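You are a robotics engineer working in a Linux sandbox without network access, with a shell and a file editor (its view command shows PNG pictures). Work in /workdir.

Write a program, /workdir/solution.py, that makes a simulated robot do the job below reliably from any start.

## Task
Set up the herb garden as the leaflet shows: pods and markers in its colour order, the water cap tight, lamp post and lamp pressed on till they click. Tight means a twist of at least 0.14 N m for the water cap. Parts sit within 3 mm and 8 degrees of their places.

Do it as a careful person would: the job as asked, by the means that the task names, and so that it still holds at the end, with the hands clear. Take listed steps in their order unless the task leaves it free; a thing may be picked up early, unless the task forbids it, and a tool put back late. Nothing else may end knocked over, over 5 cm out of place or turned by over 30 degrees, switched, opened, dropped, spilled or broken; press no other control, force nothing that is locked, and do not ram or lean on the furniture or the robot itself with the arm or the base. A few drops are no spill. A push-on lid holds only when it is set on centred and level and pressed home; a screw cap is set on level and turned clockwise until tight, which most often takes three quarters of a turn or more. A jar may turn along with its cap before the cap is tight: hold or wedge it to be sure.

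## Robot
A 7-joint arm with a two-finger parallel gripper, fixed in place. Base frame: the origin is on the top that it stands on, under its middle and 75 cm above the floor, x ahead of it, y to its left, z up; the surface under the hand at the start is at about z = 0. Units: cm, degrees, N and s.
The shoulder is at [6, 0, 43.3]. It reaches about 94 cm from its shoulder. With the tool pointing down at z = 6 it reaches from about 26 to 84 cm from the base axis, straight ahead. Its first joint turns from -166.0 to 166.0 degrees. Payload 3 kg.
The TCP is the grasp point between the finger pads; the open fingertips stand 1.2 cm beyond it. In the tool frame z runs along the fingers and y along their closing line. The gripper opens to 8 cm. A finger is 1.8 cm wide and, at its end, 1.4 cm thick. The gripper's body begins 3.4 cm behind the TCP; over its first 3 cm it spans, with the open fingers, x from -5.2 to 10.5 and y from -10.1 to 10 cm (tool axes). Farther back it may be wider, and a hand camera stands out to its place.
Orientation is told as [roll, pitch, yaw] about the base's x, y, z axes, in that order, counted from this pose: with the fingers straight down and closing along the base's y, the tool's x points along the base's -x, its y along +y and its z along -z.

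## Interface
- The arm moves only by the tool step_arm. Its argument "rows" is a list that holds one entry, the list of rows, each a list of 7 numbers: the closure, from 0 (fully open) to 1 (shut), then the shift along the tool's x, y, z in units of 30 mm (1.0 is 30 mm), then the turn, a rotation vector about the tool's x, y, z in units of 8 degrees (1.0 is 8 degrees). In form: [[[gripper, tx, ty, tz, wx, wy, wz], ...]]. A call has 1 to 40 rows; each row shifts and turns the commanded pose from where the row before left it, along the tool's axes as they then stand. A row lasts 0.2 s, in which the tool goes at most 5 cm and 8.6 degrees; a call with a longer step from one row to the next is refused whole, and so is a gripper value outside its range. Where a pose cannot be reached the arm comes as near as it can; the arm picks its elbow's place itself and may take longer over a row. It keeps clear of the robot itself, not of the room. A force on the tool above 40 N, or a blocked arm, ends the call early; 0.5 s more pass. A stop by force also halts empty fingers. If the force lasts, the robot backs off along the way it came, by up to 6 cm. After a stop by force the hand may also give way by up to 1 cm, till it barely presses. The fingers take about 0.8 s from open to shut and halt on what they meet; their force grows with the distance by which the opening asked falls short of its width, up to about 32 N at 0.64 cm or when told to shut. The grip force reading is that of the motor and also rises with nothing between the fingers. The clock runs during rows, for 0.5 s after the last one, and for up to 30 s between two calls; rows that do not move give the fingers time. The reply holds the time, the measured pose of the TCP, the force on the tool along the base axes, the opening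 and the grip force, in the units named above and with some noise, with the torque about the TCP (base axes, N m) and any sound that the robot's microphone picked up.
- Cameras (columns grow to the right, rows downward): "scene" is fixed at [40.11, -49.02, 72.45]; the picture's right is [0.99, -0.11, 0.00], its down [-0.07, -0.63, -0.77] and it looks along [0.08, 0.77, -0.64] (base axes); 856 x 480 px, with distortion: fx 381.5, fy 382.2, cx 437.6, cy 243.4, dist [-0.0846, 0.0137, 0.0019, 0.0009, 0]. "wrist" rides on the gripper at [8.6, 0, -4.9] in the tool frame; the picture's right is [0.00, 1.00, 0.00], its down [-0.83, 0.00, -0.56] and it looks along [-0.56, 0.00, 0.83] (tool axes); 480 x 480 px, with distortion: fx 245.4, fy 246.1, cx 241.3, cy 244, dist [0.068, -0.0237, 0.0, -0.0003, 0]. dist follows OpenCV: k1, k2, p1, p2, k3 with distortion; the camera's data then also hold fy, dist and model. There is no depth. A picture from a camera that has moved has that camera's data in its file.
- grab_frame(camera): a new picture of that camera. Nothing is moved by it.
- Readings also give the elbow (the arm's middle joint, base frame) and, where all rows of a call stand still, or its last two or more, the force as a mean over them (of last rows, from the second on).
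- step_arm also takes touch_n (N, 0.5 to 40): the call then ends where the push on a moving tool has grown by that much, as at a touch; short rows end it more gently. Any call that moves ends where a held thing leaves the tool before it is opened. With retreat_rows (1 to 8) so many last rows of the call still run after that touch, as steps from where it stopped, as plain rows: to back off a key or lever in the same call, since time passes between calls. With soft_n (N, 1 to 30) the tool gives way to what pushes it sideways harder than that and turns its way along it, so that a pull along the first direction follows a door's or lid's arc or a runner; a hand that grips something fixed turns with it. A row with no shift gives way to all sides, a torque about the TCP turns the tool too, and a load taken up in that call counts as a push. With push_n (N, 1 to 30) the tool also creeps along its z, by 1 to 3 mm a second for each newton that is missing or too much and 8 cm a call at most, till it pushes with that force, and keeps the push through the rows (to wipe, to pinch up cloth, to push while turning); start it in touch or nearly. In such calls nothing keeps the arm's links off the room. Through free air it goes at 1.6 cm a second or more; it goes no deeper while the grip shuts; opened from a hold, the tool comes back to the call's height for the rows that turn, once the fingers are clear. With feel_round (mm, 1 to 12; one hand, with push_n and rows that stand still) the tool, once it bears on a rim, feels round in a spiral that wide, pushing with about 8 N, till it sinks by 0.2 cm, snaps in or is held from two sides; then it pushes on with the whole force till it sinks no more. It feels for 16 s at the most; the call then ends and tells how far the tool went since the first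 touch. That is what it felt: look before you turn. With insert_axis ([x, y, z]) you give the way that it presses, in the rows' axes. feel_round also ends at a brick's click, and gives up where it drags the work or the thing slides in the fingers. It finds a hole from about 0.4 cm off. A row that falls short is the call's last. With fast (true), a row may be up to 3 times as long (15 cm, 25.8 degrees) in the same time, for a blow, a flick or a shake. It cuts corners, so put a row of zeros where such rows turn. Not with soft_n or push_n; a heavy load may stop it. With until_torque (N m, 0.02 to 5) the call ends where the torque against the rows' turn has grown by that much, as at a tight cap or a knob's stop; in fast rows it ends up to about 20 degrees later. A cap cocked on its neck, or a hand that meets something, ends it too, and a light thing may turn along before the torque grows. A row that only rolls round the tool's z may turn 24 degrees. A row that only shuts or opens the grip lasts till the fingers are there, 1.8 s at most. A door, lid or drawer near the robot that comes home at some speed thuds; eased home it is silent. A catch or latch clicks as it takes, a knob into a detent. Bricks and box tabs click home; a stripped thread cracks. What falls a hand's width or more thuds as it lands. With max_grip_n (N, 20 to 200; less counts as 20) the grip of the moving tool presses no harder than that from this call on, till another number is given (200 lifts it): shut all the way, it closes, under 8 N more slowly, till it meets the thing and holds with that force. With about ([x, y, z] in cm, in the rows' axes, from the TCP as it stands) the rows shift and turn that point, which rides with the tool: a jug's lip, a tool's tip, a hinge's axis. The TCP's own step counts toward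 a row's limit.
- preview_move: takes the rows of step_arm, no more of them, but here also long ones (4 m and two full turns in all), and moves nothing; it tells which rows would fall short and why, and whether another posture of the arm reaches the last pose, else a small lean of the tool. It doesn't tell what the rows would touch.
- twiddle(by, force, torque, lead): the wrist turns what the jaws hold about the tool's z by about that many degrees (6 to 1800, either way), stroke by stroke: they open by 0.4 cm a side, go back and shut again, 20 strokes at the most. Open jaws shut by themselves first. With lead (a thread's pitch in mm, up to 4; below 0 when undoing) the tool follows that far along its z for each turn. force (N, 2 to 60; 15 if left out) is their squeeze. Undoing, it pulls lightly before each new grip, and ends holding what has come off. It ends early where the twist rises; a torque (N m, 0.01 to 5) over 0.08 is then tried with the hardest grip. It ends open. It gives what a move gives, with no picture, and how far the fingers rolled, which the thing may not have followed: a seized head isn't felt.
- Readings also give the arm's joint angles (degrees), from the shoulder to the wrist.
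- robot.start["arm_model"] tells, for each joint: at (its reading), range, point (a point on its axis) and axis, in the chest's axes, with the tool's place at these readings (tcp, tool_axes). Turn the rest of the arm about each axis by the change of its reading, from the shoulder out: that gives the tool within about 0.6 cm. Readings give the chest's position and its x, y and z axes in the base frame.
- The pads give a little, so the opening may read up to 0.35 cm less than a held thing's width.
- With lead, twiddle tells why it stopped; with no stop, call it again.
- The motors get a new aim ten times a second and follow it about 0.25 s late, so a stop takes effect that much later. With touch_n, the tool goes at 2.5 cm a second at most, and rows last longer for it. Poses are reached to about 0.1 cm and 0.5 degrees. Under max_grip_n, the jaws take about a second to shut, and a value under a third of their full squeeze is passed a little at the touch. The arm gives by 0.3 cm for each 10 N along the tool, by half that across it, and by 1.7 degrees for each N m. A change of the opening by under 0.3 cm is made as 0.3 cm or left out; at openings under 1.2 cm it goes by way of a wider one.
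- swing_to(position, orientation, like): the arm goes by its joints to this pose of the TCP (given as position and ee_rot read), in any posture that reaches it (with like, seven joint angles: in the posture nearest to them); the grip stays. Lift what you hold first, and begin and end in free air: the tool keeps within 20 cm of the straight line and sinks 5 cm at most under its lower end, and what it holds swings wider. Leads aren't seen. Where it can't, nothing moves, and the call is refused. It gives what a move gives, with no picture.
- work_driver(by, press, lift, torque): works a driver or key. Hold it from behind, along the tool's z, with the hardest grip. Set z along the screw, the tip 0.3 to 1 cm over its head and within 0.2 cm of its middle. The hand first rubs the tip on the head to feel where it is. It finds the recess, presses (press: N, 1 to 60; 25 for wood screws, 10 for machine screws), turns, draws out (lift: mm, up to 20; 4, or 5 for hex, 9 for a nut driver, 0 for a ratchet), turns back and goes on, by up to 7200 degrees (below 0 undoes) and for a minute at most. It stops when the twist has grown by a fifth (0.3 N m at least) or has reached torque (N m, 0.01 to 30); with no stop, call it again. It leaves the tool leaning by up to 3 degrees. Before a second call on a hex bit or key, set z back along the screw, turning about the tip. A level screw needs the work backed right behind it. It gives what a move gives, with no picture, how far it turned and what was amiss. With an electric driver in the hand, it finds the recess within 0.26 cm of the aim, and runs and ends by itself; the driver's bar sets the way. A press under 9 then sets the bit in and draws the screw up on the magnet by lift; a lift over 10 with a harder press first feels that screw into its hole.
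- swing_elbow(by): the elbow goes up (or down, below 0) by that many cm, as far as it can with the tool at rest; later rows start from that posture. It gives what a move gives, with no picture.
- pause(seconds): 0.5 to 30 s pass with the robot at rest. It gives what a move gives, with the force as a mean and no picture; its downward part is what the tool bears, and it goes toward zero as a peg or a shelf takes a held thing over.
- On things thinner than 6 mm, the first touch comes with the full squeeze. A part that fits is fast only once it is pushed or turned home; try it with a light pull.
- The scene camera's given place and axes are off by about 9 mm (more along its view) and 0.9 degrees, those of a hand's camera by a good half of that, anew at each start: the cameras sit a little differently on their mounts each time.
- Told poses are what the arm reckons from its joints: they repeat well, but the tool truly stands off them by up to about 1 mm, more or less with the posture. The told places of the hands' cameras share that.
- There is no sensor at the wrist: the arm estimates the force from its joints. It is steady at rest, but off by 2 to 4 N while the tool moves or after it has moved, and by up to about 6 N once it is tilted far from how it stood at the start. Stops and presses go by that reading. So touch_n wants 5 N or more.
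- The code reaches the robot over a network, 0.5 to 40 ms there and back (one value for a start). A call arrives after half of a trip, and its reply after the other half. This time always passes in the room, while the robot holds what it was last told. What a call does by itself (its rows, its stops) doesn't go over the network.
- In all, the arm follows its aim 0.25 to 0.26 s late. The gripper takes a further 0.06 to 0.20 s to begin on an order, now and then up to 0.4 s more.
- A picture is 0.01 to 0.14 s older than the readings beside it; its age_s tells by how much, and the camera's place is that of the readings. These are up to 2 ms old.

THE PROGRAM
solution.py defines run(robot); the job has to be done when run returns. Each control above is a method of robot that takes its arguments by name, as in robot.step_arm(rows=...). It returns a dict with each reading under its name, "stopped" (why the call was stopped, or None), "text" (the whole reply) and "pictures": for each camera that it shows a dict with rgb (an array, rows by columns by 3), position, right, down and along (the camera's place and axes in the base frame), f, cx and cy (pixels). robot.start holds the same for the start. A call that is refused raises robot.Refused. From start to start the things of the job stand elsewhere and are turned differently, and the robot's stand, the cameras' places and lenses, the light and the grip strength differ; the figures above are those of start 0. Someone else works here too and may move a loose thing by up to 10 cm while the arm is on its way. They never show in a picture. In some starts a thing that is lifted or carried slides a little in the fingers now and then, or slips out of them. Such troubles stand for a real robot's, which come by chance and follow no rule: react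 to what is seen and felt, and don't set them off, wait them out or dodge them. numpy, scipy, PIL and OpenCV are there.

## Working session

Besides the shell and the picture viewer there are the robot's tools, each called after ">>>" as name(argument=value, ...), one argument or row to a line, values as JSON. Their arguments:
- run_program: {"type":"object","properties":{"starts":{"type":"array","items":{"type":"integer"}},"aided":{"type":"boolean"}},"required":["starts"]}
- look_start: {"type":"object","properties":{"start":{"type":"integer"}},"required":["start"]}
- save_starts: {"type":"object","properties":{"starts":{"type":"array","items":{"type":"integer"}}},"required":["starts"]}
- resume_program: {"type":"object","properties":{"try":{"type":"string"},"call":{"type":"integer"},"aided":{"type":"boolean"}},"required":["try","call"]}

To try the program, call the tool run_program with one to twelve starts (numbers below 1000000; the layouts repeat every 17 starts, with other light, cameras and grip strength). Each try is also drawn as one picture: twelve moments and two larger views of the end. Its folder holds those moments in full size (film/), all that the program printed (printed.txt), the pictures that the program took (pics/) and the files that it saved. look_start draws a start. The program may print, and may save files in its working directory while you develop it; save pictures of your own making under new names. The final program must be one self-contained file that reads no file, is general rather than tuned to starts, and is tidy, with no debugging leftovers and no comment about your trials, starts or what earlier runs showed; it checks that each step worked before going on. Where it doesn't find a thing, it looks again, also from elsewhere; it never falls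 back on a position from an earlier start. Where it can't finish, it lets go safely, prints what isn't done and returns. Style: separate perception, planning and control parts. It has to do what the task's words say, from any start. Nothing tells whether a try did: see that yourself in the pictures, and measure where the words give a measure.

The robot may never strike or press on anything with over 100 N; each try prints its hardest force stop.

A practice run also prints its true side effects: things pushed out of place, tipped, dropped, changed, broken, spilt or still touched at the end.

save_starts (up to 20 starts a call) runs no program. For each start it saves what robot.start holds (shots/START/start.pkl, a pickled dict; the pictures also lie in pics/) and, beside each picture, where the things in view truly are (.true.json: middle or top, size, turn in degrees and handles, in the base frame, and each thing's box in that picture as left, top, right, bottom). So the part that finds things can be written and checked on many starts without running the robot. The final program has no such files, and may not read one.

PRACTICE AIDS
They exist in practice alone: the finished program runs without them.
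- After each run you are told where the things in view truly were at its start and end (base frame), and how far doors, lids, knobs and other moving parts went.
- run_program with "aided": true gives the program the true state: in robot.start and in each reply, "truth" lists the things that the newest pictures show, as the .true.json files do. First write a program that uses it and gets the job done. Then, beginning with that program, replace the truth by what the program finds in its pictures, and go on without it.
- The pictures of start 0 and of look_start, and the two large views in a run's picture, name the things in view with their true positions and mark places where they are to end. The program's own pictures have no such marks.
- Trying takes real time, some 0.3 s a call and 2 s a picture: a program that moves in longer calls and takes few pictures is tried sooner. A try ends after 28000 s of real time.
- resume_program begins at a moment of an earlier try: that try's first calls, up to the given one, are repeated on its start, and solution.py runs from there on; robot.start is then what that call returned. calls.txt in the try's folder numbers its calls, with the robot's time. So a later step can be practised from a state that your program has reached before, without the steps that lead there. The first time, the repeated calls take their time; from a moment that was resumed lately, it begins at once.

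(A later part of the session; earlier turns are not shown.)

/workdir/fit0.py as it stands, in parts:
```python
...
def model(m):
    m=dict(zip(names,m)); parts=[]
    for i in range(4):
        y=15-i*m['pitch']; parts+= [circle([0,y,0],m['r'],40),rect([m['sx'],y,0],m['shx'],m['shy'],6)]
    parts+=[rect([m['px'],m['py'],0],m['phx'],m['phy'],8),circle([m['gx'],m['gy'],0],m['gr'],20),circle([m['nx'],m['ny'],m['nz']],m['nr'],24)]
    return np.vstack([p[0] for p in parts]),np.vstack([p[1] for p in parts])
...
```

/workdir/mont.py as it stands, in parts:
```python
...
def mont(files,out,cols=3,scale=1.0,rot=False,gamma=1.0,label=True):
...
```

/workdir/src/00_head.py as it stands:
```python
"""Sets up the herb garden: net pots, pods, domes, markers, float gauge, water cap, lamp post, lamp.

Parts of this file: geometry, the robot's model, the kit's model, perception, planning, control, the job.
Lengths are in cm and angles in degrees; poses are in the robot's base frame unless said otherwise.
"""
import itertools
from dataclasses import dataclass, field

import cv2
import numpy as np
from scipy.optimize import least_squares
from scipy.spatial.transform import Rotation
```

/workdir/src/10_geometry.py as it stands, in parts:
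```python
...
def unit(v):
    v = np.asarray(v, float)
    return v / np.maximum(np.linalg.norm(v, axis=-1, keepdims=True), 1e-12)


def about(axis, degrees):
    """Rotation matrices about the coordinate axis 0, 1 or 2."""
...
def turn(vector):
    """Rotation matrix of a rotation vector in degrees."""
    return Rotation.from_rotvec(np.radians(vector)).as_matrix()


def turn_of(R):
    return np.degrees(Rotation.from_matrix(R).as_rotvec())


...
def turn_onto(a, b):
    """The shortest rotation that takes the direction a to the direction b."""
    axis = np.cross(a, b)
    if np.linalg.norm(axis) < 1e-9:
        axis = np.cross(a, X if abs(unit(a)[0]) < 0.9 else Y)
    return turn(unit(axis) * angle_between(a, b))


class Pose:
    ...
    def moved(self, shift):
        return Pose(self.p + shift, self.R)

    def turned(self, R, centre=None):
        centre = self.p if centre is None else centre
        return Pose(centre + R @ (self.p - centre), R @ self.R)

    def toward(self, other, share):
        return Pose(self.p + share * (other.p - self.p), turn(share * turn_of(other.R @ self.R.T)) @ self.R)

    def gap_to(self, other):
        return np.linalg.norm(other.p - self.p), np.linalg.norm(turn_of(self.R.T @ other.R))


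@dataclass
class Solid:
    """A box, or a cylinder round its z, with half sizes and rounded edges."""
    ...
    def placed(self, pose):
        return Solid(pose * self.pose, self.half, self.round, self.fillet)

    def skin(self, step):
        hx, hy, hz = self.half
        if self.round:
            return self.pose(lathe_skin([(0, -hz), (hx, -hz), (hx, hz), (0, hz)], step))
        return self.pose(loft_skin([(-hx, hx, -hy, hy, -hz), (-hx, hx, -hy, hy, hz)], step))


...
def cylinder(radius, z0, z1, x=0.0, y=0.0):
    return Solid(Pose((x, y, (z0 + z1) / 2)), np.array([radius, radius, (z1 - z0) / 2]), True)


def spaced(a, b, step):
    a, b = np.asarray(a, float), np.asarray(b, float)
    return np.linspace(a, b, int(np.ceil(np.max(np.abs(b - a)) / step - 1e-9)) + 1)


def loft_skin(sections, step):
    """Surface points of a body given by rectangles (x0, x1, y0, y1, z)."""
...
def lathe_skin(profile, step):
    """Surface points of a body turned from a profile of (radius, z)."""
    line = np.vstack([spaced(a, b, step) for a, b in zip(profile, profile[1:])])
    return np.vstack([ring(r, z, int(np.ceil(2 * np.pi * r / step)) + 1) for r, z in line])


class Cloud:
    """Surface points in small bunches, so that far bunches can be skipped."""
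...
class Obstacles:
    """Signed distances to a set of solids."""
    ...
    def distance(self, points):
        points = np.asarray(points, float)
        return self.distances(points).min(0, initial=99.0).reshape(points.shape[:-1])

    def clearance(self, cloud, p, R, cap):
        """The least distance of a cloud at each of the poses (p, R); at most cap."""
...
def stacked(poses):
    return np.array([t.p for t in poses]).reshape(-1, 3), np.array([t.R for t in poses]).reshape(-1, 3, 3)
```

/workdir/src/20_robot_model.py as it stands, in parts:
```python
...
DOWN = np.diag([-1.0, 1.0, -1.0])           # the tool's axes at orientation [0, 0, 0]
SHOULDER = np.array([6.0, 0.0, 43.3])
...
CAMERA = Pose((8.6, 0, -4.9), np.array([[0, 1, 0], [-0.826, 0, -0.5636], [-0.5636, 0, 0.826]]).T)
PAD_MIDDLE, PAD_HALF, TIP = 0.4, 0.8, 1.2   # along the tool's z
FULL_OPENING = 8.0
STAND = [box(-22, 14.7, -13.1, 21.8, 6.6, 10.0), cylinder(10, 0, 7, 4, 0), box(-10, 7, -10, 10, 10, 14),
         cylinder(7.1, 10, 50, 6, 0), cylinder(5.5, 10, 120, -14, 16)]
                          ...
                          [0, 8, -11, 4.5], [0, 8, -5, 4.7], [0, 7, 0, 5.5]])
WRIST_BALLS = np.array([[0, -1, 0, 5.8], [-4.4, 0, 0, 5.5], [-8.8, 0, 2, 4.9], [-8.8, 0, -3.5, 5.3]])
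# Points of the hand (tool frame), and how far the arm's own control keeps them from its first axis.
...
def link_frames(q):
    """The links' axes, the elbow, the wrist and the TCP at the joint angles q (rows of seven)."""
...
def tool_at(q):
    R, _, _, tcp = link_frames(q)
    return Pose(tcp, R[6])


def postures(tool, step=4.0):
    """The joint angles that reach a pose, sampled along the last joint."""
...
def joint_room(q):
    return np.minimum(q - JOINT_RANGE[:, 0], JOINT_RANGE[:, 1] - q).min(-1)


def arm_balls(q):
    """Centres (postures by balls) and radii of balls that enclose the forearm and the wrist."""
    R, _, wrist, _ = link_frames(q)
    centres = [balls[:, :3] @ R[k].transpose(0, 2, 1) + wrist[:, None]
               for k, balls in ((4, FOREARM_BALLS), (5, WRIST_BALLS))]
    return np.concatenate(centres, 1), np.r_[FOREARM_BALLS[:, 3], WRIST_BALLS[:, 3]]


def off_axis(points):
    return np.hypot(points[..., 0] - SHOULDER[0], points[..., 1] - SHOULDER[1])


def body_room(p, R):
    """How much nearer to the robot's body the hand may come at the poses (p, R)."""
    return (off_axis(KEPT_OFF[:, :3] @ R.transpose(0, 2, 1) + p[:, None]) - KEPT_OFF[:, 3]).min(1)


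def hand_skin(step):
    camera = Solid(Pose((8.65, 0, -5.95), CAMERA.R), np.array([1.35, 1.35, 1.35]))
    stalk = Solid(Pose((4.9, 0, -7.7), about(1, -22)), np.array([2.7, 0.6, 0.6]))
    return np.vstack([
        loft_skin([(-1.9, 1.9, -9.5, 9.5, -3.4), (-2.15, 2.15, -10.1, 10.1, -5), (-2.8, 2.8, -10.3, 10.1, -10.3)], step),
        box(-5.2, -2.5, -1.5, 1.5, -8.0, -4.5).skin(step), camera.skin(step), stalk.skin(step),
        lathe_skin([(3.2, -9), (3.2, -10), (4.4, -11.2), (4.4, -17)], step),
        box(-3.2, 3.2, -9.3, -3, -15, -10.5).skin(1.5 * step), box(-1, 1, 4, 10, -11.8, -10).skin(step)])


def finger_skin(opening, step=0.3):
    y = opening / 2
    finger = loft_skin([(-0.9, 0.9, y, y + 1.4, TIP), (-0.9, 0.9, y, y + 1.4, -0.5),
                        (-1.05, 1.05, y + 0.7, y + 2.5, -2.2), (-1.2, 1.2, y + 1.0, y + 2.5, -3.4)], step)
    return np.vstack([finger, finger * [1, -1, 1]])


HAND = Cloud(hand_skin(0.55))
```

View /workdir/tmp/m.png

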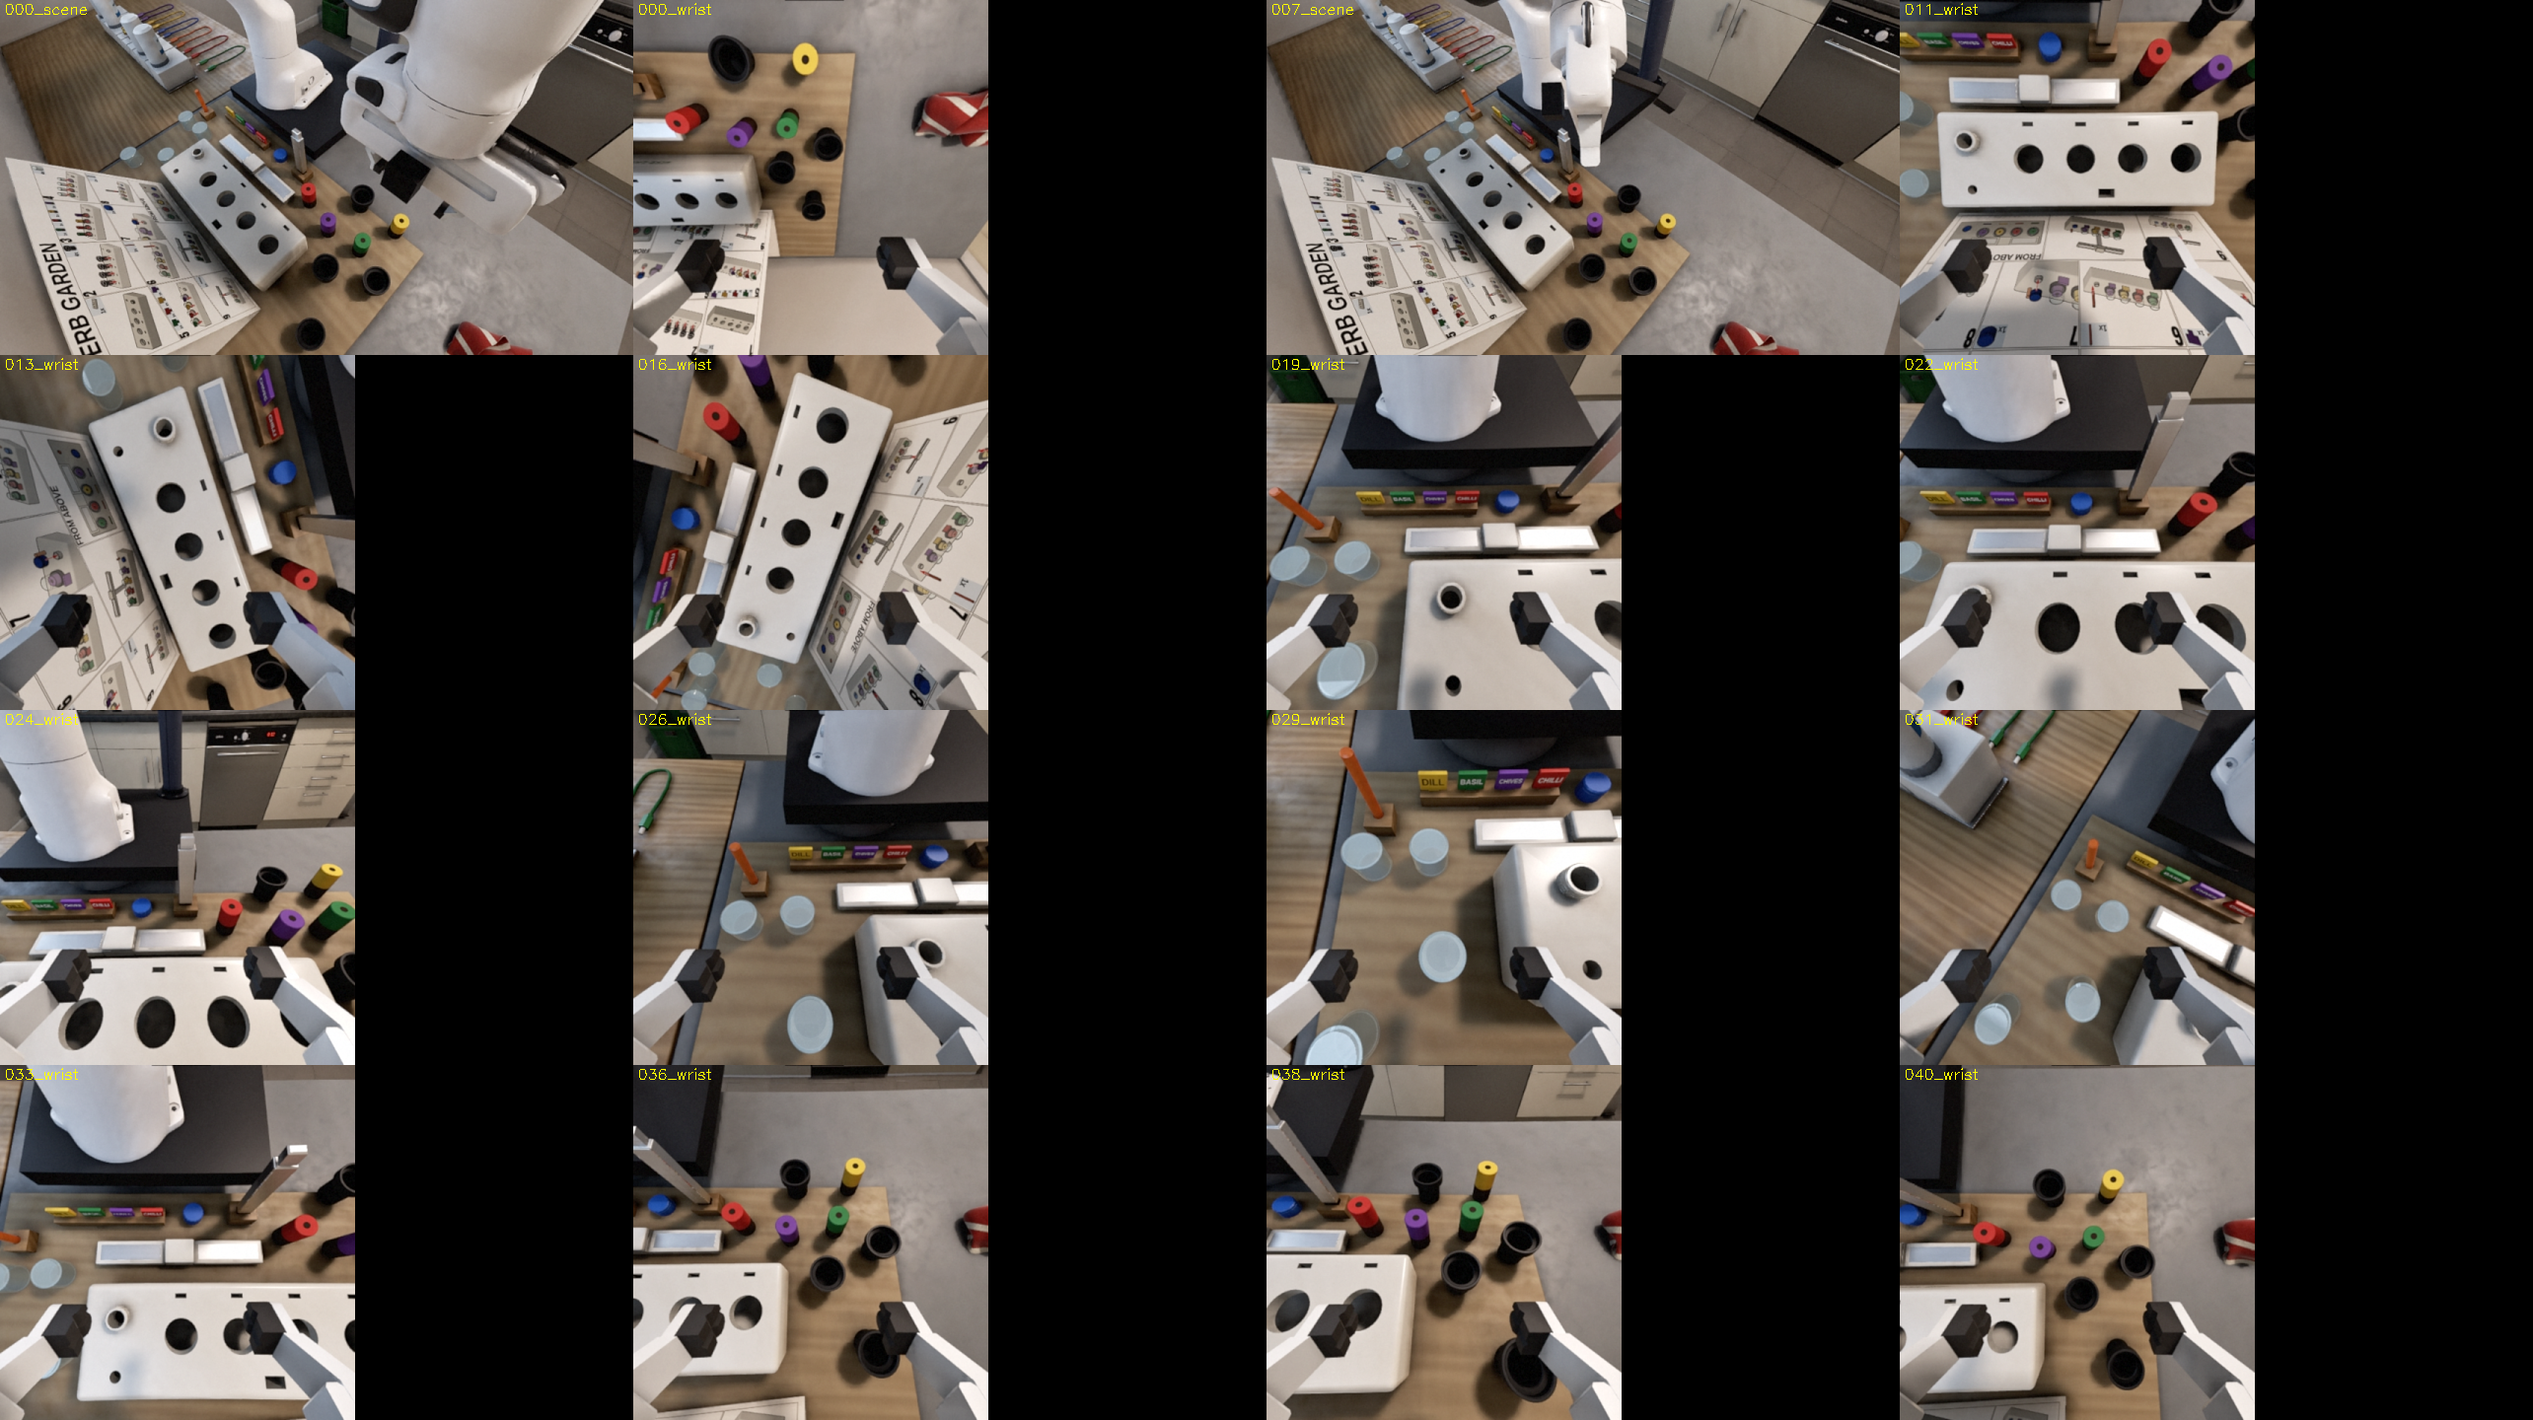

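```bash
cd /workdir; python3 - <<'E'
import cv2,numpy as np,pickle
from mont import mont
from olib import *
a=cv2.imread('runs/004_start2/pics/029_wrist.png'); b=cv2.imread('runs/003_start2/pics/037_wrist.png'); c=cv2.imread('runs/004_start2/pics/019_wrist.png')
def g(im,ga=0.55): return (255*(im/255.)**ga).astype(np.uint8)
z=lambda im,x,y,w,h,s:cv2.resize(im[y:y+h,x:x+w],None,fx=s,fy=s,interpolation=cv2.INTER_CUBIC)
mont([g(z(a,50,300,130,130,4)),g(z(b,170,290,130,130,4)),g(z(a,195,60,200,90,2.6),0.8)],'tmp/m.png',3)
E
```

```text
(no output)
```

View /workdir/tmp/m.png

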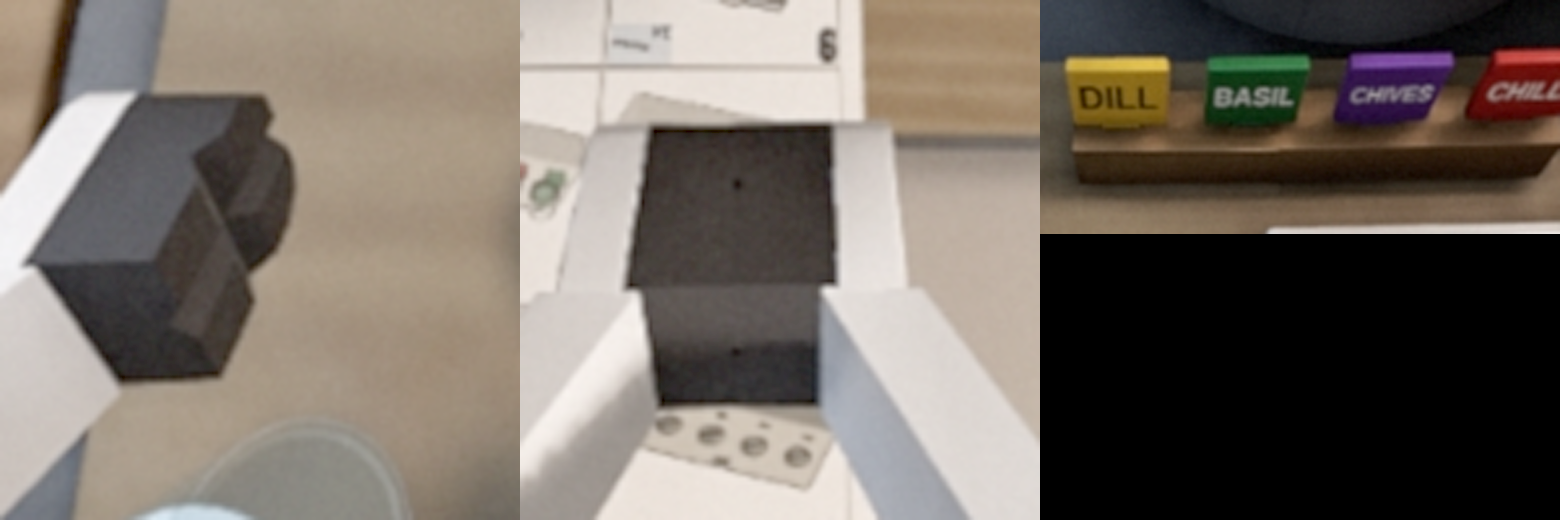

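```bash
cd /workdir
python3 - <<'E'
import re
s=open('src/20_robot_model.py').read()
s=s.replace("WRIST_BALLS = np.array([[0, -1, 0, 5.8], [-4.4, 0, 0, 5.5], [-8.8, 0, 2, 4.9], [-8.8, 0, -3.5, 5.3]])","WRIST_BALLS = np.array([[0, -1, 0, 5.8], [-4.4, 0, 0, 5.5], [-8.8, 0, -3.5, 5.3]])")
s=s.replace("lathe_skin([(3.2, -9), (3.2, -10), (4.4, -11.2), (4.4, -17)], step),","lathe_skin([(3.2, -9), (3.2, -10), (4.4, -11.2), (4.4, -15.5)], step),\n        lathe_skin([(4.8, -16), (5.0, -22)], 2 * step),")
open('src/20_robot_model.py','w').write(s)
E
cat > src/30_kit.py <<'E'


# ======================================================================================
# The kit's model. A part's frame has its origin under its middle, z up and y along the trough.
# ======================================================================================

@dataclass
class Kind:
    name: str
    solids: list
    holds: list                 # the solids that the pads may press on
    lead: float                 # how deep it reaches into its place
    skews: tuple = (0,)         # angles between the closing line and the faces' normal
    across: tuple = (0, 90)     # closing lines, counted from the part's y
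    spare: float = 0.7          # room between each open pad and the part

    def __post_init__(self):
        self.round = all(s.round for s in self.solids)
        self.height = max(s.pose.p[2] + s.half[2] for s in self.solids)
        self.cloud = Cloud(np.vstack([s.skin(0.5) for s in self.solids]))


POT = Kind('net pot', [cylinder(1.9, 0, 4.4), cylinder(2.6, 4.4, 5.8)], [1], lead=4.4)
POD = Kind('pod', [cylinder(1.65, 0, 6.8)], [0], lead=5.5)
DOME = Kind('dome', [cylinder(2.2, 0, 4.4)], [0], lead=1.0)
MARKER = Kind('marker', [box(-0.22, 0.22, -0.65, 0.65, 0, 1.7), box(-0.3, 0.3, -1.8, 1.8, 1.7, 4.0)], [1],
              lead=1.7, skews=(0, -26, -20, 20, 26), spare=0.4)
GAUGE = Kind('float gauge', [cylinder(0.6, 0, 10)], [0], lead=7.0)
CAP = Kind('water cap', [cylinder(1.8, 0, 1.9)], [0], lead=0.5)
POST = Kind('lamp post', [box(-0.75, 0.75, -1.25, 1.25, 0, 14.9), box(-0.45, 0.45, -0.85, 0.85, 14.9, 16.8)], [0],
            lead=1.9)
LAMP = Kind('lamp', [box(-2, 2, -14, 14, 0, 1.4), box(-2, 2, -2.3, 2.3, 0, 2.7)], [1], lead=1.9)

# The trough's frame has its origin in the middle of its top.
TROUGH_HALF = np.array([6.5, 19.0])
TROUGH_HEIGHT = 7.6
HOLES = [np.array([-0.2, 14.8 - 7.2 * k, 0]) for k in range(4)]
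SLOTS = [hole - 4.7 * X for hole in HOLES]
SOCKET = np.array([4.6, 4.0, 0])
GAUGE_HOLE = np.array([4.0, -14.5, 0])
NECK = np.array([-2.4, -14.5, 1.3])
TROUGH_SOLIDS = [box(-6.5, 6.5, -19, 19, -TROUGH_HEIGHT, 0, fillet=0.4), cylinder(1.4, 0, NECK[2], *NECK[:2])]


@dataclass(eq=False)
class Part:
    kind: Kind
    pose: Pose
    colour: str = ''
    depth: float = 0.0          # how deep it stands in a holder or in its place
    placed: bool = False

    def solids(self):
        return [s.placed(self.pose) for s in self.kind.solids]

    def __str__(self):
        return f'{self.colour} {self.kind.name}'.strip()


@dataclass
class Scene:
    """All that is known of the room."""
    trough: Pose = None
    fixtures: list = field(default_factory=list)
    parts: list = field(default_factory=list)

    def obstacles(self, without=None):
        solids = STAND + self.fixtures + [s.placed(self.trough) for s in TROUGH_SOLIDS]
        return Obstacles(solids + [s for part in self.parts if part is not without for s in part.solids()])
E
cat > src/50_planning.py <<'E'


# ======================================================================================
# Planning
# ======================================================================================

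HAND_MARGIN, FINGER_MARGIN, ARM_MARGIN, SWING_MARGIN = 0.3, 0.15, 1.0, 1.3
JOINT_WEIGHT = np.array([1.0, 1.0, 1.0, 1.0, 0.7, 0.7, 0.4])


@dataclass
class Grasp:
    pose: Pose                  # the tool in the part's frame
    width: float
    merit: float


@dataclass
class Access:
    """A way of the tool from free air down to a pose, and the postures in which the arm can go it."""
    way: list
    postures: np.ndarray


@dataclass
class Transfer:
    grasp: Grasp
    opening: float
    pick: Access
    goal: Pose
    place: Access
    score: float


@functools.lru_cache(None)
def fingers(opening):
    return Cloud(finger_skin(opening), cell=1.3)


def opening_for(kind, width):
    return round(min(width + 2 * kind.spare, FULL_OPENING), 1)


def contact_points(solid, heading):
    """Where the two pads meet a solid when they close along its y turned by heading; and the width."""
    z = spaced(-solid.half[2], solid.half[2], 0.1)
    outline = (np.array([[0, solid.half[0], 0]]) @ about(2, heading).T if solid.round else
               loft_skin([(-solid.half[0], solid.half[0], -solid.half[1], solid.half[1], 0)] * 2, 0.15))
    along = outline @ about(2, heading)[:, 1]
    side = np.array([p + h * Z for p in outline[along > along.max() - 1e-3] for h in z])
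    return solid.pose(side), solid.pose(side * [-1, -1, 1]), 2 * along.max()


def grip_span(side, p, R):
    """The extent of the contact that lies well inside the pad, for each TCP place p."""
    local = (side - p[:, None]) @ R
    x, z = local[..., 0], local[..., 2]
    on_pad = (abs(x) < 0.78) & (abs(z - PAD_MIDDLE) < PAD_HALF - 0.08)
    extent = [np.where(on_pad, v, -9).max(1) - np.where(on_pad, v, 9).min(1) for v in (x, z)]
    return np.where(on_pad.any(1), np.hypot(*extent), 0)


@functools.lru_cache(None)
def grasps_of(kind):
    """The ways to hold a kind of part. Round parts may be held from any side; one side is listed."""
    body = Obstacles(kind.solids)
    headings = [(0, 0)] if kind.round else itertools.product([a + b for a in kind.across for b in (0, 180)], kind.skews)
    found = []
    for (across, skew), solid in itertools.product(headings, [kind.solids[k] for k in kind.holds]):
        left, right, width = contact_points(solid, across + skew)
        if skew and across % 180:
            continue
        top = solid.pose.p[2] + solid.half[2]
        reach = 0 if kind.round else solid.half[0 if across % 180 == 0 else 1]
        sideways = [-0.4, 0, 0.4] if kind.round else np.linspace(-reach - 0.6, reach + 0.6, 13)
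        heights = np.r_[top + np.arange(0.8, -0.5, -0.15), np.arange(top - 0.8, top - min(3.0, 2 * solid.half[2]), -0.5)]
        p = np.array([(u, 0, h) for u in sideways for h in heights]) @ about(2, across + skew).T
        for pitch in kind.pitches:
            R = about(2, across + skew) @ about(1, pitch) @ DOWN
            span = np.minimum(grip_span(left, p, R), grip_span(right, p, R))
            off_middle = np.hypot(*(p + PAD_MIDDLE * R[:, 2])[:, :2].T)
            merit = 2 * np.minimum(span, 1.2) - 0.5 * off_middle - abs(pitch) / 50 - abs(skew) / 25
            usable = np.flatnonzero(span > 0.55)
            axes = np.broadcast_to(R, (len(usable), 3, 3))
            free = body.clearance(HAND, p[usable], axes, 1.0) > 0.6
            free &= body.clearance(fingers(round(width + 0.4, 1)), p[usable], axes, 0.3) > 0.1
            found += [Grasp(Pose(p[k], R), width, merit[k]) for k in usable[free]]
    return found


def ease_of(obstacles, p, R, opening):
    """A score for how freely the hand stands at each pose; minus infinity where it does not fit."""
    ease = np.full(len(p), -np.inf)
    body = body_room(p, R)
    k = np.flatnonzero(body > 0)
    tips = obstacles.clearance(fingers(opening), p[k], R[k], 1.0)
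    k, tips = k[tips > FINGER_MARGIN], tips[tips > FINGER_MARGIN]
    hand = obstacles.clearance(HAND, p[k], R[k], 2.5)
    ease[k] = np.where(hand > HAND_MARGIN, -6 * np.exp(-hand / 0.7) - 6 * np.exp(-tips / 0.2)
                       - 2 * np.exp(-body[k] / 0.3), -np.inf)
    return ease


def posture_cost(q):
    """Postures near joint limits, with a lying upper arm or a twisted elbow cost more."""
    return (60 * np.exp(-joint_room(q) / 8) + 0.5 * np.maximum(abs(q[:, 2]) - 45, 0)
            + 1.5 * np.maximum(-q[:, 1] - 25, 0) + 25 * np.exp(-(q[:, 1] / 4) ** 2))


def arm_room(obstacles, q):
    """The clearance of the arm's links from the room and from the hand's camera."""
    centres, radii = arm_balls(q)
    R, elbow, _, tcp = link_frames(q)
    camera = tcp + R[6] @ (CAMERA.p - Z)
    own = (np.linalg.norm(centres - camera[:, None], axis=2) - radii - 2.0).min(1)
    return np.minimum.reduce([(obstacles.distance(centres) - radii).min(1), own, obstacles.distance(elbow) - 8])


def sound_postures(obstacles, tool, step=4.0):
    q = postures(tool, step)
    q = q[(joint_room(q) > 3) & (q[:, 1] > -60) & (abs(q[:, 2]) < 125)]
    return q[arm_room(obstacles, q) > ARM_MARGIN] if len(q) else q


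def along(way, step, turn_step):
    """The poses along a way, with no longer steps than given."""
    poses = [way[0]]
    for a, b in zip(way, way[1:]):
        shift, angle = a.gap_to(b)
        count = int(np.ceil(max(shift / step, angle / turn_step, 1e-6)))
        poses += [a.toward(b, (k + 1) / count) for k in range(count)]
    return poses


def followers(obstacles, way):
    """The postures at a way's first pose from which the arm can follow it with little self-motion."""
    poses = along(way, 2.0, 8.0)
    first = q = sound_postures(obstacles, poses[0], 3.0)
    for pose in poses[1:]:
        every = postures(pose, 1.0)
        if not len(q) or not len(every):
            return first[:0]
        change = np.linalg.norm(every - q[:, None], axis=2)
        q = every[change.argmin(1)]
        keep = (change.min(1) < 22) & (joint_room(q) > 2.5) & (arm_room(obstacles, q) > ARM_MARGIN)
        first, q = first[keep], q[keep]
    return first


def find_access(obstacles, tool, opening, kind, part_pose, depth):
    """A way between a pose at a part and free air, for the open hand and for the hand with the part."""
    held = tool.inv() * part_pose
    drawn = tool.moved((depth + 0.6) * Z)
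    outward = unit((tool.p - SHOULDER) * [1, 1, 0])
    at = stacked([tool])
    hand_limit = min(0.8 * obstacles.clearance(HAND, *at, 1.0)[0], 0.7)
    finger_limit = min(0.8 * obstacles.clearance(fingers(opening), *at, 1.0)[0], 0.4)
    rise = max(7.0 - depth, 2.0)
    legs = [Z, unit(Z + 0.5 * outward), unit(Z - tool.R[:, 2]), unit(Z + outward), unit(Z + 0.6 * Y), unit(Z - 0.6 * Y)]
    for length, leg in itertools.product((rise, rise + 4, rise / 2), legs):
        way = [drawn.moved(length * leg), drawn, tool]
        poses = along(way, 0.5, 3.0)
        p, R = stacked(poses)
        carried = stacked([t * held for t in along(way[:2], 0.5, 3.0)])
        hand, tips = obstacles.clearance(HAND, p, R, 2.0), obstacles.clearance(fingers(opening), p, R, 2.0)
        load = obstacles.clearance(kind.cloud, *carried, 2.0)
        if (body_room(p, R).min() > 0 and hand.min() > hand_limit and tips.min() > finger_limit
                and load.min() > 0.25 and min(hand[0], tips[0], load[0]) > SWING_MARGIN):
            q = followers(obstacles, way)
            if len(q):
                return Access(way, q)
    return None


class Site:
    """The poses of the tool at a part, for each grasp and each side, with their scores."""

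    def __init__(self, obstacles, kind, part_poses, depth, grasps, bias):
        self.obstacles, self.kind, self.depth, self.grasps = obstacles, kind, depth, grasps
        self.part_poses, self.bias = part_poses, bias
        self.scores = np.zeros((len(grasps), len(part_poses)))
        self.rated = np.zeros(len(grasps), bool)
        self.accesses = {}

    def best(self):
        return self.scores.max(1)

    def rate(self, indices):
        indices = indices[~self.rated[indices]]
        self.rated[indices] = True
        openings = np.array([opening_for(self.kind, self.grasps[k].width) for k in indices])
        sp, sR = stacked(self.part_poses)
        for opening in set(openings):
            ks = indices[openings == opening]
            gp, gR = stacked([self.grasps[k].pose for k in ks])
            p, R = np.einsum('sij,gj->gsi', sR, gp) + sp, sR[None] @ gR[:, None]
            p, R = p.reshape(-1, 3), R.reshape(-1, 3, 3)
            self.scores[ks] = (ease_of(self.obstacles, p, R, opening) - self.bias(p, R)).reshape(len(ks), -1)

    def access(self, k):
        """The access for a grasp from its best side; if there is none, that side and its like are marked down."""
        side = self.scores[k].argmax()
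        if (k, side) not in self.accesses:
            grasp, part_pose = self.grasps[k], self.part_poses[side]
            self.accesses[k, side] = find_access(self.obstacles, part_pose * grasp.pose,
                                                 opening_for(self.kind, grasp.width), self.kind, part_pose, self.depth)
        if self.accesses[k, side] is None:
            alike = [j for j, g in enumerate(self.grasps) if np.array_equal(g.pose.R, self.grasps[k].pose.R)]
            self.scores[alike, side] -= 1.0
            self.scores[k, side] = -np.inf
        return self.accesses[k, side], self.part_poses[side]


def awkwardness(p, R):
    """The arm is most at ease with the camera toward its base."""
    inward = unit((SHOULDER - p) * [1, 1, 0])
    return 0.3 * (1 - (R[:, :, 0] * inward).sum(1))


def sides_of(kind, pose):
    if not kind.round:
        return [pose]
    if pose.R[2, 2] > 0.7 or pose.R[2, 2] < -0.7:
        return [pose * Pose(R=about(2, a)) for a in range(0, 360, 10)]
    level = unit(np.cross(Z, pose.R[:, 2]))
    pose = Pose(pose.p, np.c_[np.cross(level, pose.R[:, 2]), level, pose.R[:, 2]])
    return [pose * Pose(R=about(2, a + b)) for a in (0, 180) for b in (0, -10, 10)]


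def plan_transfer(scene, part, goals, lead, worst=-np.inf, banned=()):
    """The best grasp with which a part can be taken and set down at one of the goals."""
    kind, obstacles = part.kind, scene.obstacles(without=part)
    grasps = grasps_of(kind)
    merits = np.array([g.merit for g in grasps])

    def shunned(p, R):
        near = [(np.linalg.norm(p - t.p, axis=1) < 2) & ((R * t.R).sum((1, 2)) > 2.95) for t in banned]
        return awkwardness(p, R) + 3 * np.sum(near, axis=0)

    pick = Site(obstacles, kind, sides_of(kind, part.pose), part.depth, grasps, shunned)
    place = Site(obstacles, kind, [s for goal in goals for s in sides_of(kind, goal)], lead, grasps, shunned)
    failures = 0
    while failures < 60:
        totals = merits + pick.best() + place.best()
        order = np.argsort(-totals)
        k = order[0]
        if totals[k] <= worst:
            break
        unrated = next((site for site in (pick, place) if not site.rated[k]), None)
        if unrated:
            hopeful = order[(totals[order] > worst) & (pick.rated[order] == (unrated is place)) & ~unrated.rated[order]]
            unrated.rate(hopeful[:max(4, 300 // len(unrated.part_poses))])
            continue
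        way_in, side = pick.access(k)
        way_out, goal = place.access(k) if way_in else (None, None)
        if way_out:
            spin = part.pose.inv() * side
            grasp = Grasp(spin * grasps[k].pose, grasps[k].width, grasps[k].merit)
            return Transfer(grasp, opening_for(kind, grasp.width), way_in, goal * spin.inv(), way_out, totals[k])
        failures += 1
    return None


class Router:
    """Finds swings of the arm that keep the hand, its load and the links off all things."""

    def __init__(self, obstacles, opening, load=None):
        self.obstacles = obstacles
        self.clouds = [HAND, fingers(opening)] + ([load] if load else [])
        self.random = np.random.default_rng(0)

    def room(self, q):
        R, _, _, p = link_frames(q)
        room = np.minimum(arm_room(self.obstacles, q), body_room(p, R[6]) + SWING_MARGIN)
        for cloud in self.clouds:
            if room.min() > 0:
                room = np.minimum(room, self.obstacles.clearance(cloud, p, R[6], 3.5))
        return room

    def is_free(self, a, b):
        """Whether the swing from a to b is short and keeps more clearance the farther it is from its ends."""
        travel = abs(b - a) @ [0.9, 0.9, 0.7, 0.7, 0.4, 0.4, 0.25]
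        share = np.linspace(0, 1, int(travel / 2.0) + 3)
        q = a + share[:, None] * (b - a)
        p = link_frames(q)[3]
        if (np.linalg.norm(p - p[0] - share[:, None] * (p[-1] - p[0]), axis=1).max() > 14
                or p[:, 2].min() < min(p[0, 2], p[-1, 2]) - 3):
            return False
        if len(q) > 12 and self.room(q[3:-3:6]).min() < 0.3:
            return False
        room = self.room(q)
        needed = np.minimum.reduce([np.full(len(q), SWING_MARGIN), room[0] - 0.2 + 0.1 * share * travel,
                                    room[-1] - 0.2 + 0.1 * (1 - share) * travel])
        return bool((room >= needed).all() and room.min() > 0)

    def via(self, a, b):
        """A random posture in free air, more or less between two others."""
        share = self.random.uniform(-0.1, 1.1)
        middle = a + np.clip(share, 0, 1) * (b - a)
        tool = tool_at(middle)
        if self.random.random() < 0.3:
            q = middle + self.random.normal(0, 15, 7)
        else:
            shift = self.random.normal(0, 3, 3) + self.random.uniform(0, 14) * Z
            shift += self.random.uniform(0, 1) * max(34 - off_axis(tool.p), 0) * unit((tool.p - SHOULDER) * [1, 1, 0])
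            upright = turn(self.random.uniform(0, 0.8) * turn_of(turn_onto(tool.R[:, 2], -Z)))
            options = postures(tool.moved(shift).turned(upright), 6.0)
            if not len(options):
                return None
            q = options[(abs(options - middle) @ JOINT_WEIGHT + posture_cost(options)).argmin()]
        return q if joint_room(q) > 3 and self.room(q[None])[0] > 2 * SWING_MARGIN else None

    def route(self, start, goals):
        """Postures that lead from the start to one of the goals, or None."""
        goals = goals[np.argsort(abs(goals - start) @ JOINT_WEIGHT * 0.3 + posture_cost(goals))]
        distinct = [goals[0]]
        for q in goals:
            if len(distinct) < 3 and abs(q - np.array(distinct)).max(1).min() > 35:
                distinct.append(q)
        for goal in distinct:
            if self.is_free(start, goal):
                return [goal]
            trees = [[start]], [[goal]]
            for _ in range(70):
                q = self.via(start, goal)
                if q is None:
                    continue
                links = []
                for tree in trees:
                    near = sorted(tree, key=lambda path: abs(path[-1] - q) @ JOINT_WEIGHT + 40 * len(path))[:2]
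                    links.append(next((path for path in near if self.is_free(path[-1], q)), None))
                    if links[-1]:
                        tree.append(links[-1] + [q])
                if all(links):
                    return self.shortened(links[0] + [q] + links[1][::-1])[1:]
        return None

    def shortened(self, path):
        for k in range(len(path) - 2, 0, -1):
            if len(path) > 3 and self.is_free(path[k - 1], path[k + 1]):
                path = path[:k] + path[k + 1:]
        return path
E
python3 - <<'E'
s=open('/workdir/src/30_kit.py').read()
s=s.replace("@dataclass\nclass Kind:","@dataclass(eq=False)\nclass Kind:").replace("    spare: float = 0.7 ","    pitches: tuple = tuple(range(-90, 91, 5))\n    spare: float = 0.7 ")
s=s.replace("lead=1.7, skews=(0, -26, -20, 20, 26), spare=0.4)","lead=1.7, skews=(0, -26, -20, 20, 26), pitches=tuple(range(-28, 65, 4)), spare=0.4)")
open('/workdir/src/30_kit.py','w').write(s)
s=open('/workdir/src/00_head.py').read().replace("import itertools","import functools\nimport itertools")
open('/workdir/src/00_head.py','w').write(s)
E
cat > dev_world.py <<'E'
def known_scene(things,dy=0):
    """Development only: the scene from known places."""
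    sc=Scene(Pose((36.2,15.7+dy,8.8)))
    n=unit([-26.5,0,19.3]); lean=about(1,np.degrees(np.arctan2(19.3,26.5)))
    sc.fixtures=[box(-30,70,-60,100,-5,0),box(13,65,-22.3+dy,53.7+dy,0,1.2),box(16.5,19.5,-13.3+dy,6.7+dy,1.2,2.9),box(15.7,19.3,17.4+dy,22+dy,1.2,3.6),
      box(20.8,24.2,-19.5+dy,-16.1+dy,1.2,3.6),box(65,90,-80,100,0,150),box(-0.5,4,-21.3,21.3,0,33).placed(Pose((45,15.7+dy,1.2),lean))]
    for i,c in enumerate(('yellow','green','purple','red')): sc.parts.append(Part(MARKER,Pose((18,-10.8+5*i+dy,1.4)),c,1.5))
    sc.parts+=[Part(GAUGE,Pose((22.5,-17.8+dy,1.2)),depth=2.4),Part(CAP,Pose((17.5,11.2+dy,1.2))),Part(POST,Pose((17.5,19.7+dy,1.2)),depth=2.4),Part(LAMP,Pose((24.5,8.7+dy,1.2)))]
    for k,x,y,z in things: sc.parts.append(Part(k,Pose((x,y,z))))
    return sc
START2=[(POT,13.9,36,1.2),(POT,31,41,1.2),(POT,26.2,49.6,1.2),(POT,41.1,47.1,1.2),(POD,22.4,42.9,1.2),(POD,21.7,26.7,1.2),(POD,13.7,46,1.2),(POD,23.9,34.9,1.2),
 (DOME,28,-11.1,1.2),(DOME,28.6,-18.4,1.2),(DOME,39.5,-9.6,1.2),(DOME,46.9,-18.1,1.2)]
def describe(t):
    R=t.R; z=R[:,2]; y=R[:,1]
    yaw=np.degrees(np.arctan2(-y[0],y[1])); L=about(2,-yaw)@R
    return 'p=%s yaw %.0f pitch %.0f roll %.0f'%(t.p.round(2),yaw,np.degrees(np.arctan2(-L[0,2],-L[2,2])),np.degrees(np.arcsin(y[2])))
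def rooms(sc,part,t,opening):
    O=sc.obstacles(part); a=stacked([t])
    return 'hand %.2f tips %.2f body %.2f'%(O.clearance(HAND,*a,3)[0],O.clearance(fingers(opening),*a,3)[0],body_room(*a)[0])
def tell(sc,part,T):
    if T is None: print(part,'NO PLAN'); return
    print(part,'score %.2f merit %.2f width %.2f'%(T.score,T.grasp.merit,T.grasp.width))
    for n,a in(('pick',T.pick),('place',T.place)):
        q=a.postures[posture_cost(a.postures).argmin()]
        print('   ',n,describe(a.way[-1]),rooms(sc,part,a.way[-1],T.opening),'leg',(a.way[0].p-a.way[1].p).round(1),len(a.postures),q.round())
E
cat > lib.py <<'E'
import glob,time,sys,pickle
for _f in sorted(glob.glob('/workdir/src/[0-9]*.py')): exec(compile(open(_f).read(),_f,'exec'))
exec(open('/workdir/dev_world.py').read())
np.set_printoptions(suppress=True,linewidth=180,precision=2)
E
cat > tmp/p1.py <<'E'
exec(open('lib.py').read())
for k in (POT,POD,DOME,MARKER,GAUGE,CAP,POST,LAMP):
    t=time.time(); print(k.name,len(grasps_of(k)),round(time.time()-t,1))
for dy in (0,5):
    sc=known_scene([],dy)
    for h in HOLES:
        sc.parts+=[Part(POT,sc.trough*Pose(h-4.4*Z)),Part(DOME,sc.trough*Pose(h+.4*Z))]
    for i,part in enumerate(sc.parts[:4]):
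        goal=sc.trough*Pose(SLOTS[[2,0,3,1][i]]-1.7*Z)
        t=time.time(); T=plan_transfer(sc,part,[goal],1.7); tell(sc,part,T); print('    t',round(time.time()-t,1))
        t=time.time(); T=plan_transfer(sc,part,[sc.trough*Pose(NECK-1.7*Z,about(2,a)) for a in range(0,360,30)],1.7); tell(sc,part,T); print('    t neck',round(time.time()-t,1))
        part.pose=goal
E
python3 tmp/p1.py
```

```text
net pot 702 0.1
pod 972 0.1
dome 909 0.1
marker 20088 1.8
float gauge 1023 0.1
water cap 807 0.0
lamp post 19424 5.7
lamp 8386 2.9
yellow marker score -6.20 merit -0.12 width 3.50
    pick p=[ 18.27 -10.93   5.75] yaw 154 pitch -8 roll 0 hand 0.76 tips 0.38 body 2.43 leg [0.  0.  5.5] 25 [-44.  18.  15. 161. 151. -11.  26.]
    place p=[31.57 15.97 11.45] yaw 154 pitch -8 roll 0 hand 0.95 tips 0.48 body 13.23 leg [0.  0.  5.3] 24 [-79.  64.  83. 163. -80.  61. -76.]
    t 0.8
yellow marker score -3.70 merit -0.19 width 3.50
    pick p=[ 18.27 -10.93   5.75] yaw 154 pitch -12 roll 0 hand 1.02 tips 0.30 body 2.88 leg [0.  0.  5.5] 30 [ -14.   23.  -33.  159. -148.  -15.  -52.]
    place p=[33.5   1.18 12.75] yaw 4 pitch -12 roll 0 hand 2.75 tips 1.59 body 5.89 leg [0.  0.  5.3] 22 [  94.   -8.  -74.  165.  117.  -12. -103.]
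    t neck 1.0
green marker NO PLAN
    t 0.4
green marker NO PLAN
    t neck 0.5
purple marker NO PLAN
    t 0.3
purple marker NO PLAN
    t neck 0.4
red marker score -7.07 merit 0.61 width 3.60
    pick p=[18.9  4.2  5.9] yaw 180 pitch -12 roll 0 hand 0.42 tips 1.64 body 0.06 leg [0.  0.  5.5] 24 [ -7.  20.  30. 163. 152. -12.  50.]
    place p=[32.2 23.3 11.6] yaw 180 pitch -12 roll 0 hand 0.93 tips 1.16 body 20.26 leg [0.  0.  5.3] 50 [ 112.    7.  -69.  158.   29.   32. -163.]
    t 0.7
red marker score -2.66 merit 1.08 width 3.60
    pick p=[18.75  4.2   5.75] yaw -0 pitch 48 roll 0 hand 0.73 tips 1.38 body 0.17 leg [0.  0.  5.5] 51 [-96.  77.  64. 162. -68.  92.  59.]
    place p=[34.45  0.82 12.75] yaw -30 pitch 48 roll 0 hand 3.00 tips 1.45 body 15.35 leg [0.  0.  5.3] 59 [ 32.  14. -39. 146.  25.  73.   2.]
    t neck 1.0
yellow marker NO PLAN
    t 0.4
yellow marker NO PLAN
    t neck 0.5
green marker NO PLAN
    t 0.3
green marker NO PLAN
    t neck 0.4
purple marker NO PLAN
    t 0.2
purple marker NO PLAN
    t neck 0.4
red marker score -1.71 merit 1.27 width 3.60
    pick p=[18.   9.2  6.2] yaw 180 pitch -8 roll 0 hand 1.22 tips 1.99 body 1.52 leg [0.  0.  5.5] 19 [  24.   16.   -4.  164. -154.   -9.   -7.]
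    place p=[31.3 28.3 11.9] yaw 180 pitch -8 roll 0 hand 1.41 tips 1.79 body 21.96 leg [0.  0.  5.3] 44 [  93.    6.  -44.  155.   22.   27. -151.]
    t 2.2
red marker score 0.86 merit 1.65 width 3.60
    pick p=[18.3   9.2   5.75] yaw -0 pitch 36 roll 0 hand 2.53 tips 1.35 body 0.78 leg [0.  0.  5.5] 19 [-100.   93.   62.  167.  -84.   99.   71.]
    place p=[34.06  6.05 12.75] yaw -30 pitch 36 roll 0 hand 2.75 tips 1.41 body 14.27 leg [0.  0.  5.3] 64 [ 76.   8. -72. 155.  31.  59.   8.]
    t neck 1.3
```

```bash
cd /workdir; cat > tmp/p2.py <<'E'
exec(open('lib.py').read())
rng=np.random.default_rng(0)
def evalp(O,part,X,out,minspan):
    # X: skew,pitch,u,h,v
    R=about(2,X[:,0]+180*out)@about(1,X[:,1])@DOWN
    p=(about(2,X[:,0])@np.c_[X[:,2],0*X[:,0],X[:,3]][...,None])[...,0]
    z=np.linspace(1.7,4,47); span=np.full(len(X),9.)
    for s in(1,-1):
        side=np.stack(np.broadcast_arrays((-0.3*s*np.sign(X[:,0]))[:,None],1.8*s,z[None]),-1)
        loc=(side-p[:,None])@R
        on=(abs(loc[...,0])<.78)&(abs(loc[...,2]-.4)<.72); span=np.minimum(span,on.sum(1)*0.05-.05)
    P=p+part.pose.p
    body=body_room(P,R); ok=(span>minspan)&(body>-0.5)
    hand=np.full(len(X),-9.); tips=hand.copy()
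    tips[ok]=O.clearance(fingers(4.2),P[ok],R[ok],1); ok&=tips>0
    hand[ok]=O.clearance(HAND,P[ok],R[ok],2)
    return np.minimum.reduce([hand,tips*2.5,body+0.4]),hand,tips,body,span,P,R
for dy in (0,5):
    sc=known_scene([],dy)
    for h in HOLES:
        sc.parts+=[Part(POT,sc.trough*Pose(h-4.4*Z)),Part(DOME,sc.trough*Pose(h+.4*Z))]
    for i,part in enumerate(sc.parts[:4]):
      for order in ('up','down'):
        ms=sc.parts[:4]; keep=ms[i:] if order=='up' else ms[:i+1]
        s2=Scene(sc.trough,sc.fixtures,keep+sc.parts[4:]); O=s2.obstacles(part)
        for out in (0,1):
            X=rng.uniform([-30,0 if not out else -35,-1.5,3],[30,70 if not out else 10,1.5,5.2],(6000,4))
            for sg in (1,.5,.25,.1):
                r=evalp(O,part,X,out,0.5); b=X[np.argsort(-r[0])[:20]]
                X=np.vstack([b,np.repeat(b,30,0)+rng.normal(0,1,(600,4))*[5,6,.3,.3]*sg]); X[:,0]=X[:,0].clip(-30,30)
            r=evalp(O,part,X,out,0.5); k=r[0].argmax()
            if r[0][k]>0: print(dy,round(part.pose.p[1],1),order,'out' if out else 'in ',X[k],'hand %.2f tips %.2f body %.2f span %.2f'%tuple(v[k] for v in r[1:5]))
E
python3 tmp/p2.py
```

```text
0 -10.8 up in  [-30.    29.37   0.32   4.19] hand 0.39 tips 0.29 body 0.01 span 0.55
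0 -10.8 up out [-30.   -15.1    0.25   4.16] hand 1.02 tips 0.41 body 3.16 span 0.55
0 -10.8 down in  [27.48 54.82  0.49  3.86] hand 0.82 tips 0.94 body 2.27 span 0.55
0 -10.8 down out [-21.61 -19.41   0.04   4.48] hand 1.59 tips 1.00 body 3.55 span 0.55
0 -5.8 up out [-23.11 -26.43   0.55   3.91] hand 0.54 tips 0.22 body 2.01 span 0.55
0 -5.8 down in  [27.76 50.71  0.5   3.58] hand 0.58 tips 0.23 body 1.17 span 0.55
0 -5.8 down out [-20.21 -27.28  -0.07   4.36] hand 0.40 tips 0.14 body 1.51 span 0.55
0 -0.8 up in  [-19.19  49.67   0.76   3.86] hand 0.15 tips 0.06 body -0.23 span 0.55
0 -0.8 up out [-24.14 -39.06   0.57   3.64] hand 0.54 tips 0.18 body 2.29 span 0.55
0 -0.8 down in  [20.74 49.89  0.72  3.65] hand 0.18 tips 0.11 body -0.21 span 0.55
0 -0.8 down out [-18.92 -29.72  -0.04   4.38] hand 0.20 tips 0.07 body 0.57 span 0.55
0 4.2 up in  [-10.35  50.61   0.55   4.51] hand 0.85 tips 1.00 body 0.45 span 0.55
0 4.2 up out [-13.76 -11.61   0.72   4.39] hand 0.52 tips 1.00 body 0.10 span 0.55
0 4.2 down in  [23.26 47.56  0.59  3.89] hand 0.27 tips 0.14 body -0.11 span 0.60
0 4.2 down out [ 16.15 -13.54   0.67   4.34] hand 0.26 tips 0.13 body -0.10 span 0.60
5 -5.8 up out [-21.02 -21.18   0.58   3.98] hand 0.51 tips 0.20 body 1.37 span 0.55
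5 -5.8 down in  [27.59 54.11  0.52  3.79] hand 0.82 tips 0.85 body 1.55 span 0.55
5 -5.8 down out [-14.29 -14.88   0.58   4.4 ] hand 1.01 tips 1.00 body 0.63 span 0.55
5 -0.8 up out [-22.43 -32.64   0.58   4.  ] hand 0.43 tips 0.16 body 1.52 span 0.55
5 -0.8 down in  [28.88 53.34  0.41  3.9 ] hand 0.45 tips 0.19 body 0.08 span 0.60
5 -0.8 down out [-19.63 -31.63  -0.01   4.39] hand 0.25 tips 0.10 body 0.84 span 0.55
5 4.2 up in  [-25.12  46.51   0.56   3.96] hand 0.42 tips 0.18 body 0.02 span 0.55
5 4.2 up out [-23.98 -37.99   0.58   3.91] hand 0.51 tips 0.19 body 2.39 span 0.55
5 4.2 down in  [23.44 48.18  0.63  3.32] hand 0.43 tips 0.18 body 0.05 span 0.55
5 4.2 down out [-19.52 -31.82  -0.01   4.39] hand 0.28 tips 0.10 body 1.59 span 0.55
5 9.2 up in  [-10.22  42.99   0.06   4.09] hand 2.00 tips 1.00 body 1.79 span 1.05
5 9.2 up out [ -3.08 -12.06  -0.31   4.62] hand 1.22 tips 1.00 body 1.25 span 0.55
5 9.2 down in  [25.55 42.35  0.54  3.66] hand 0.49 tips 0.19 body 1.36 span 0.55
5 9.2 down out [14.28 -9.89  0.71  4.08] hand 0.36 tips 0.12 body 2.12 span 0.55
```

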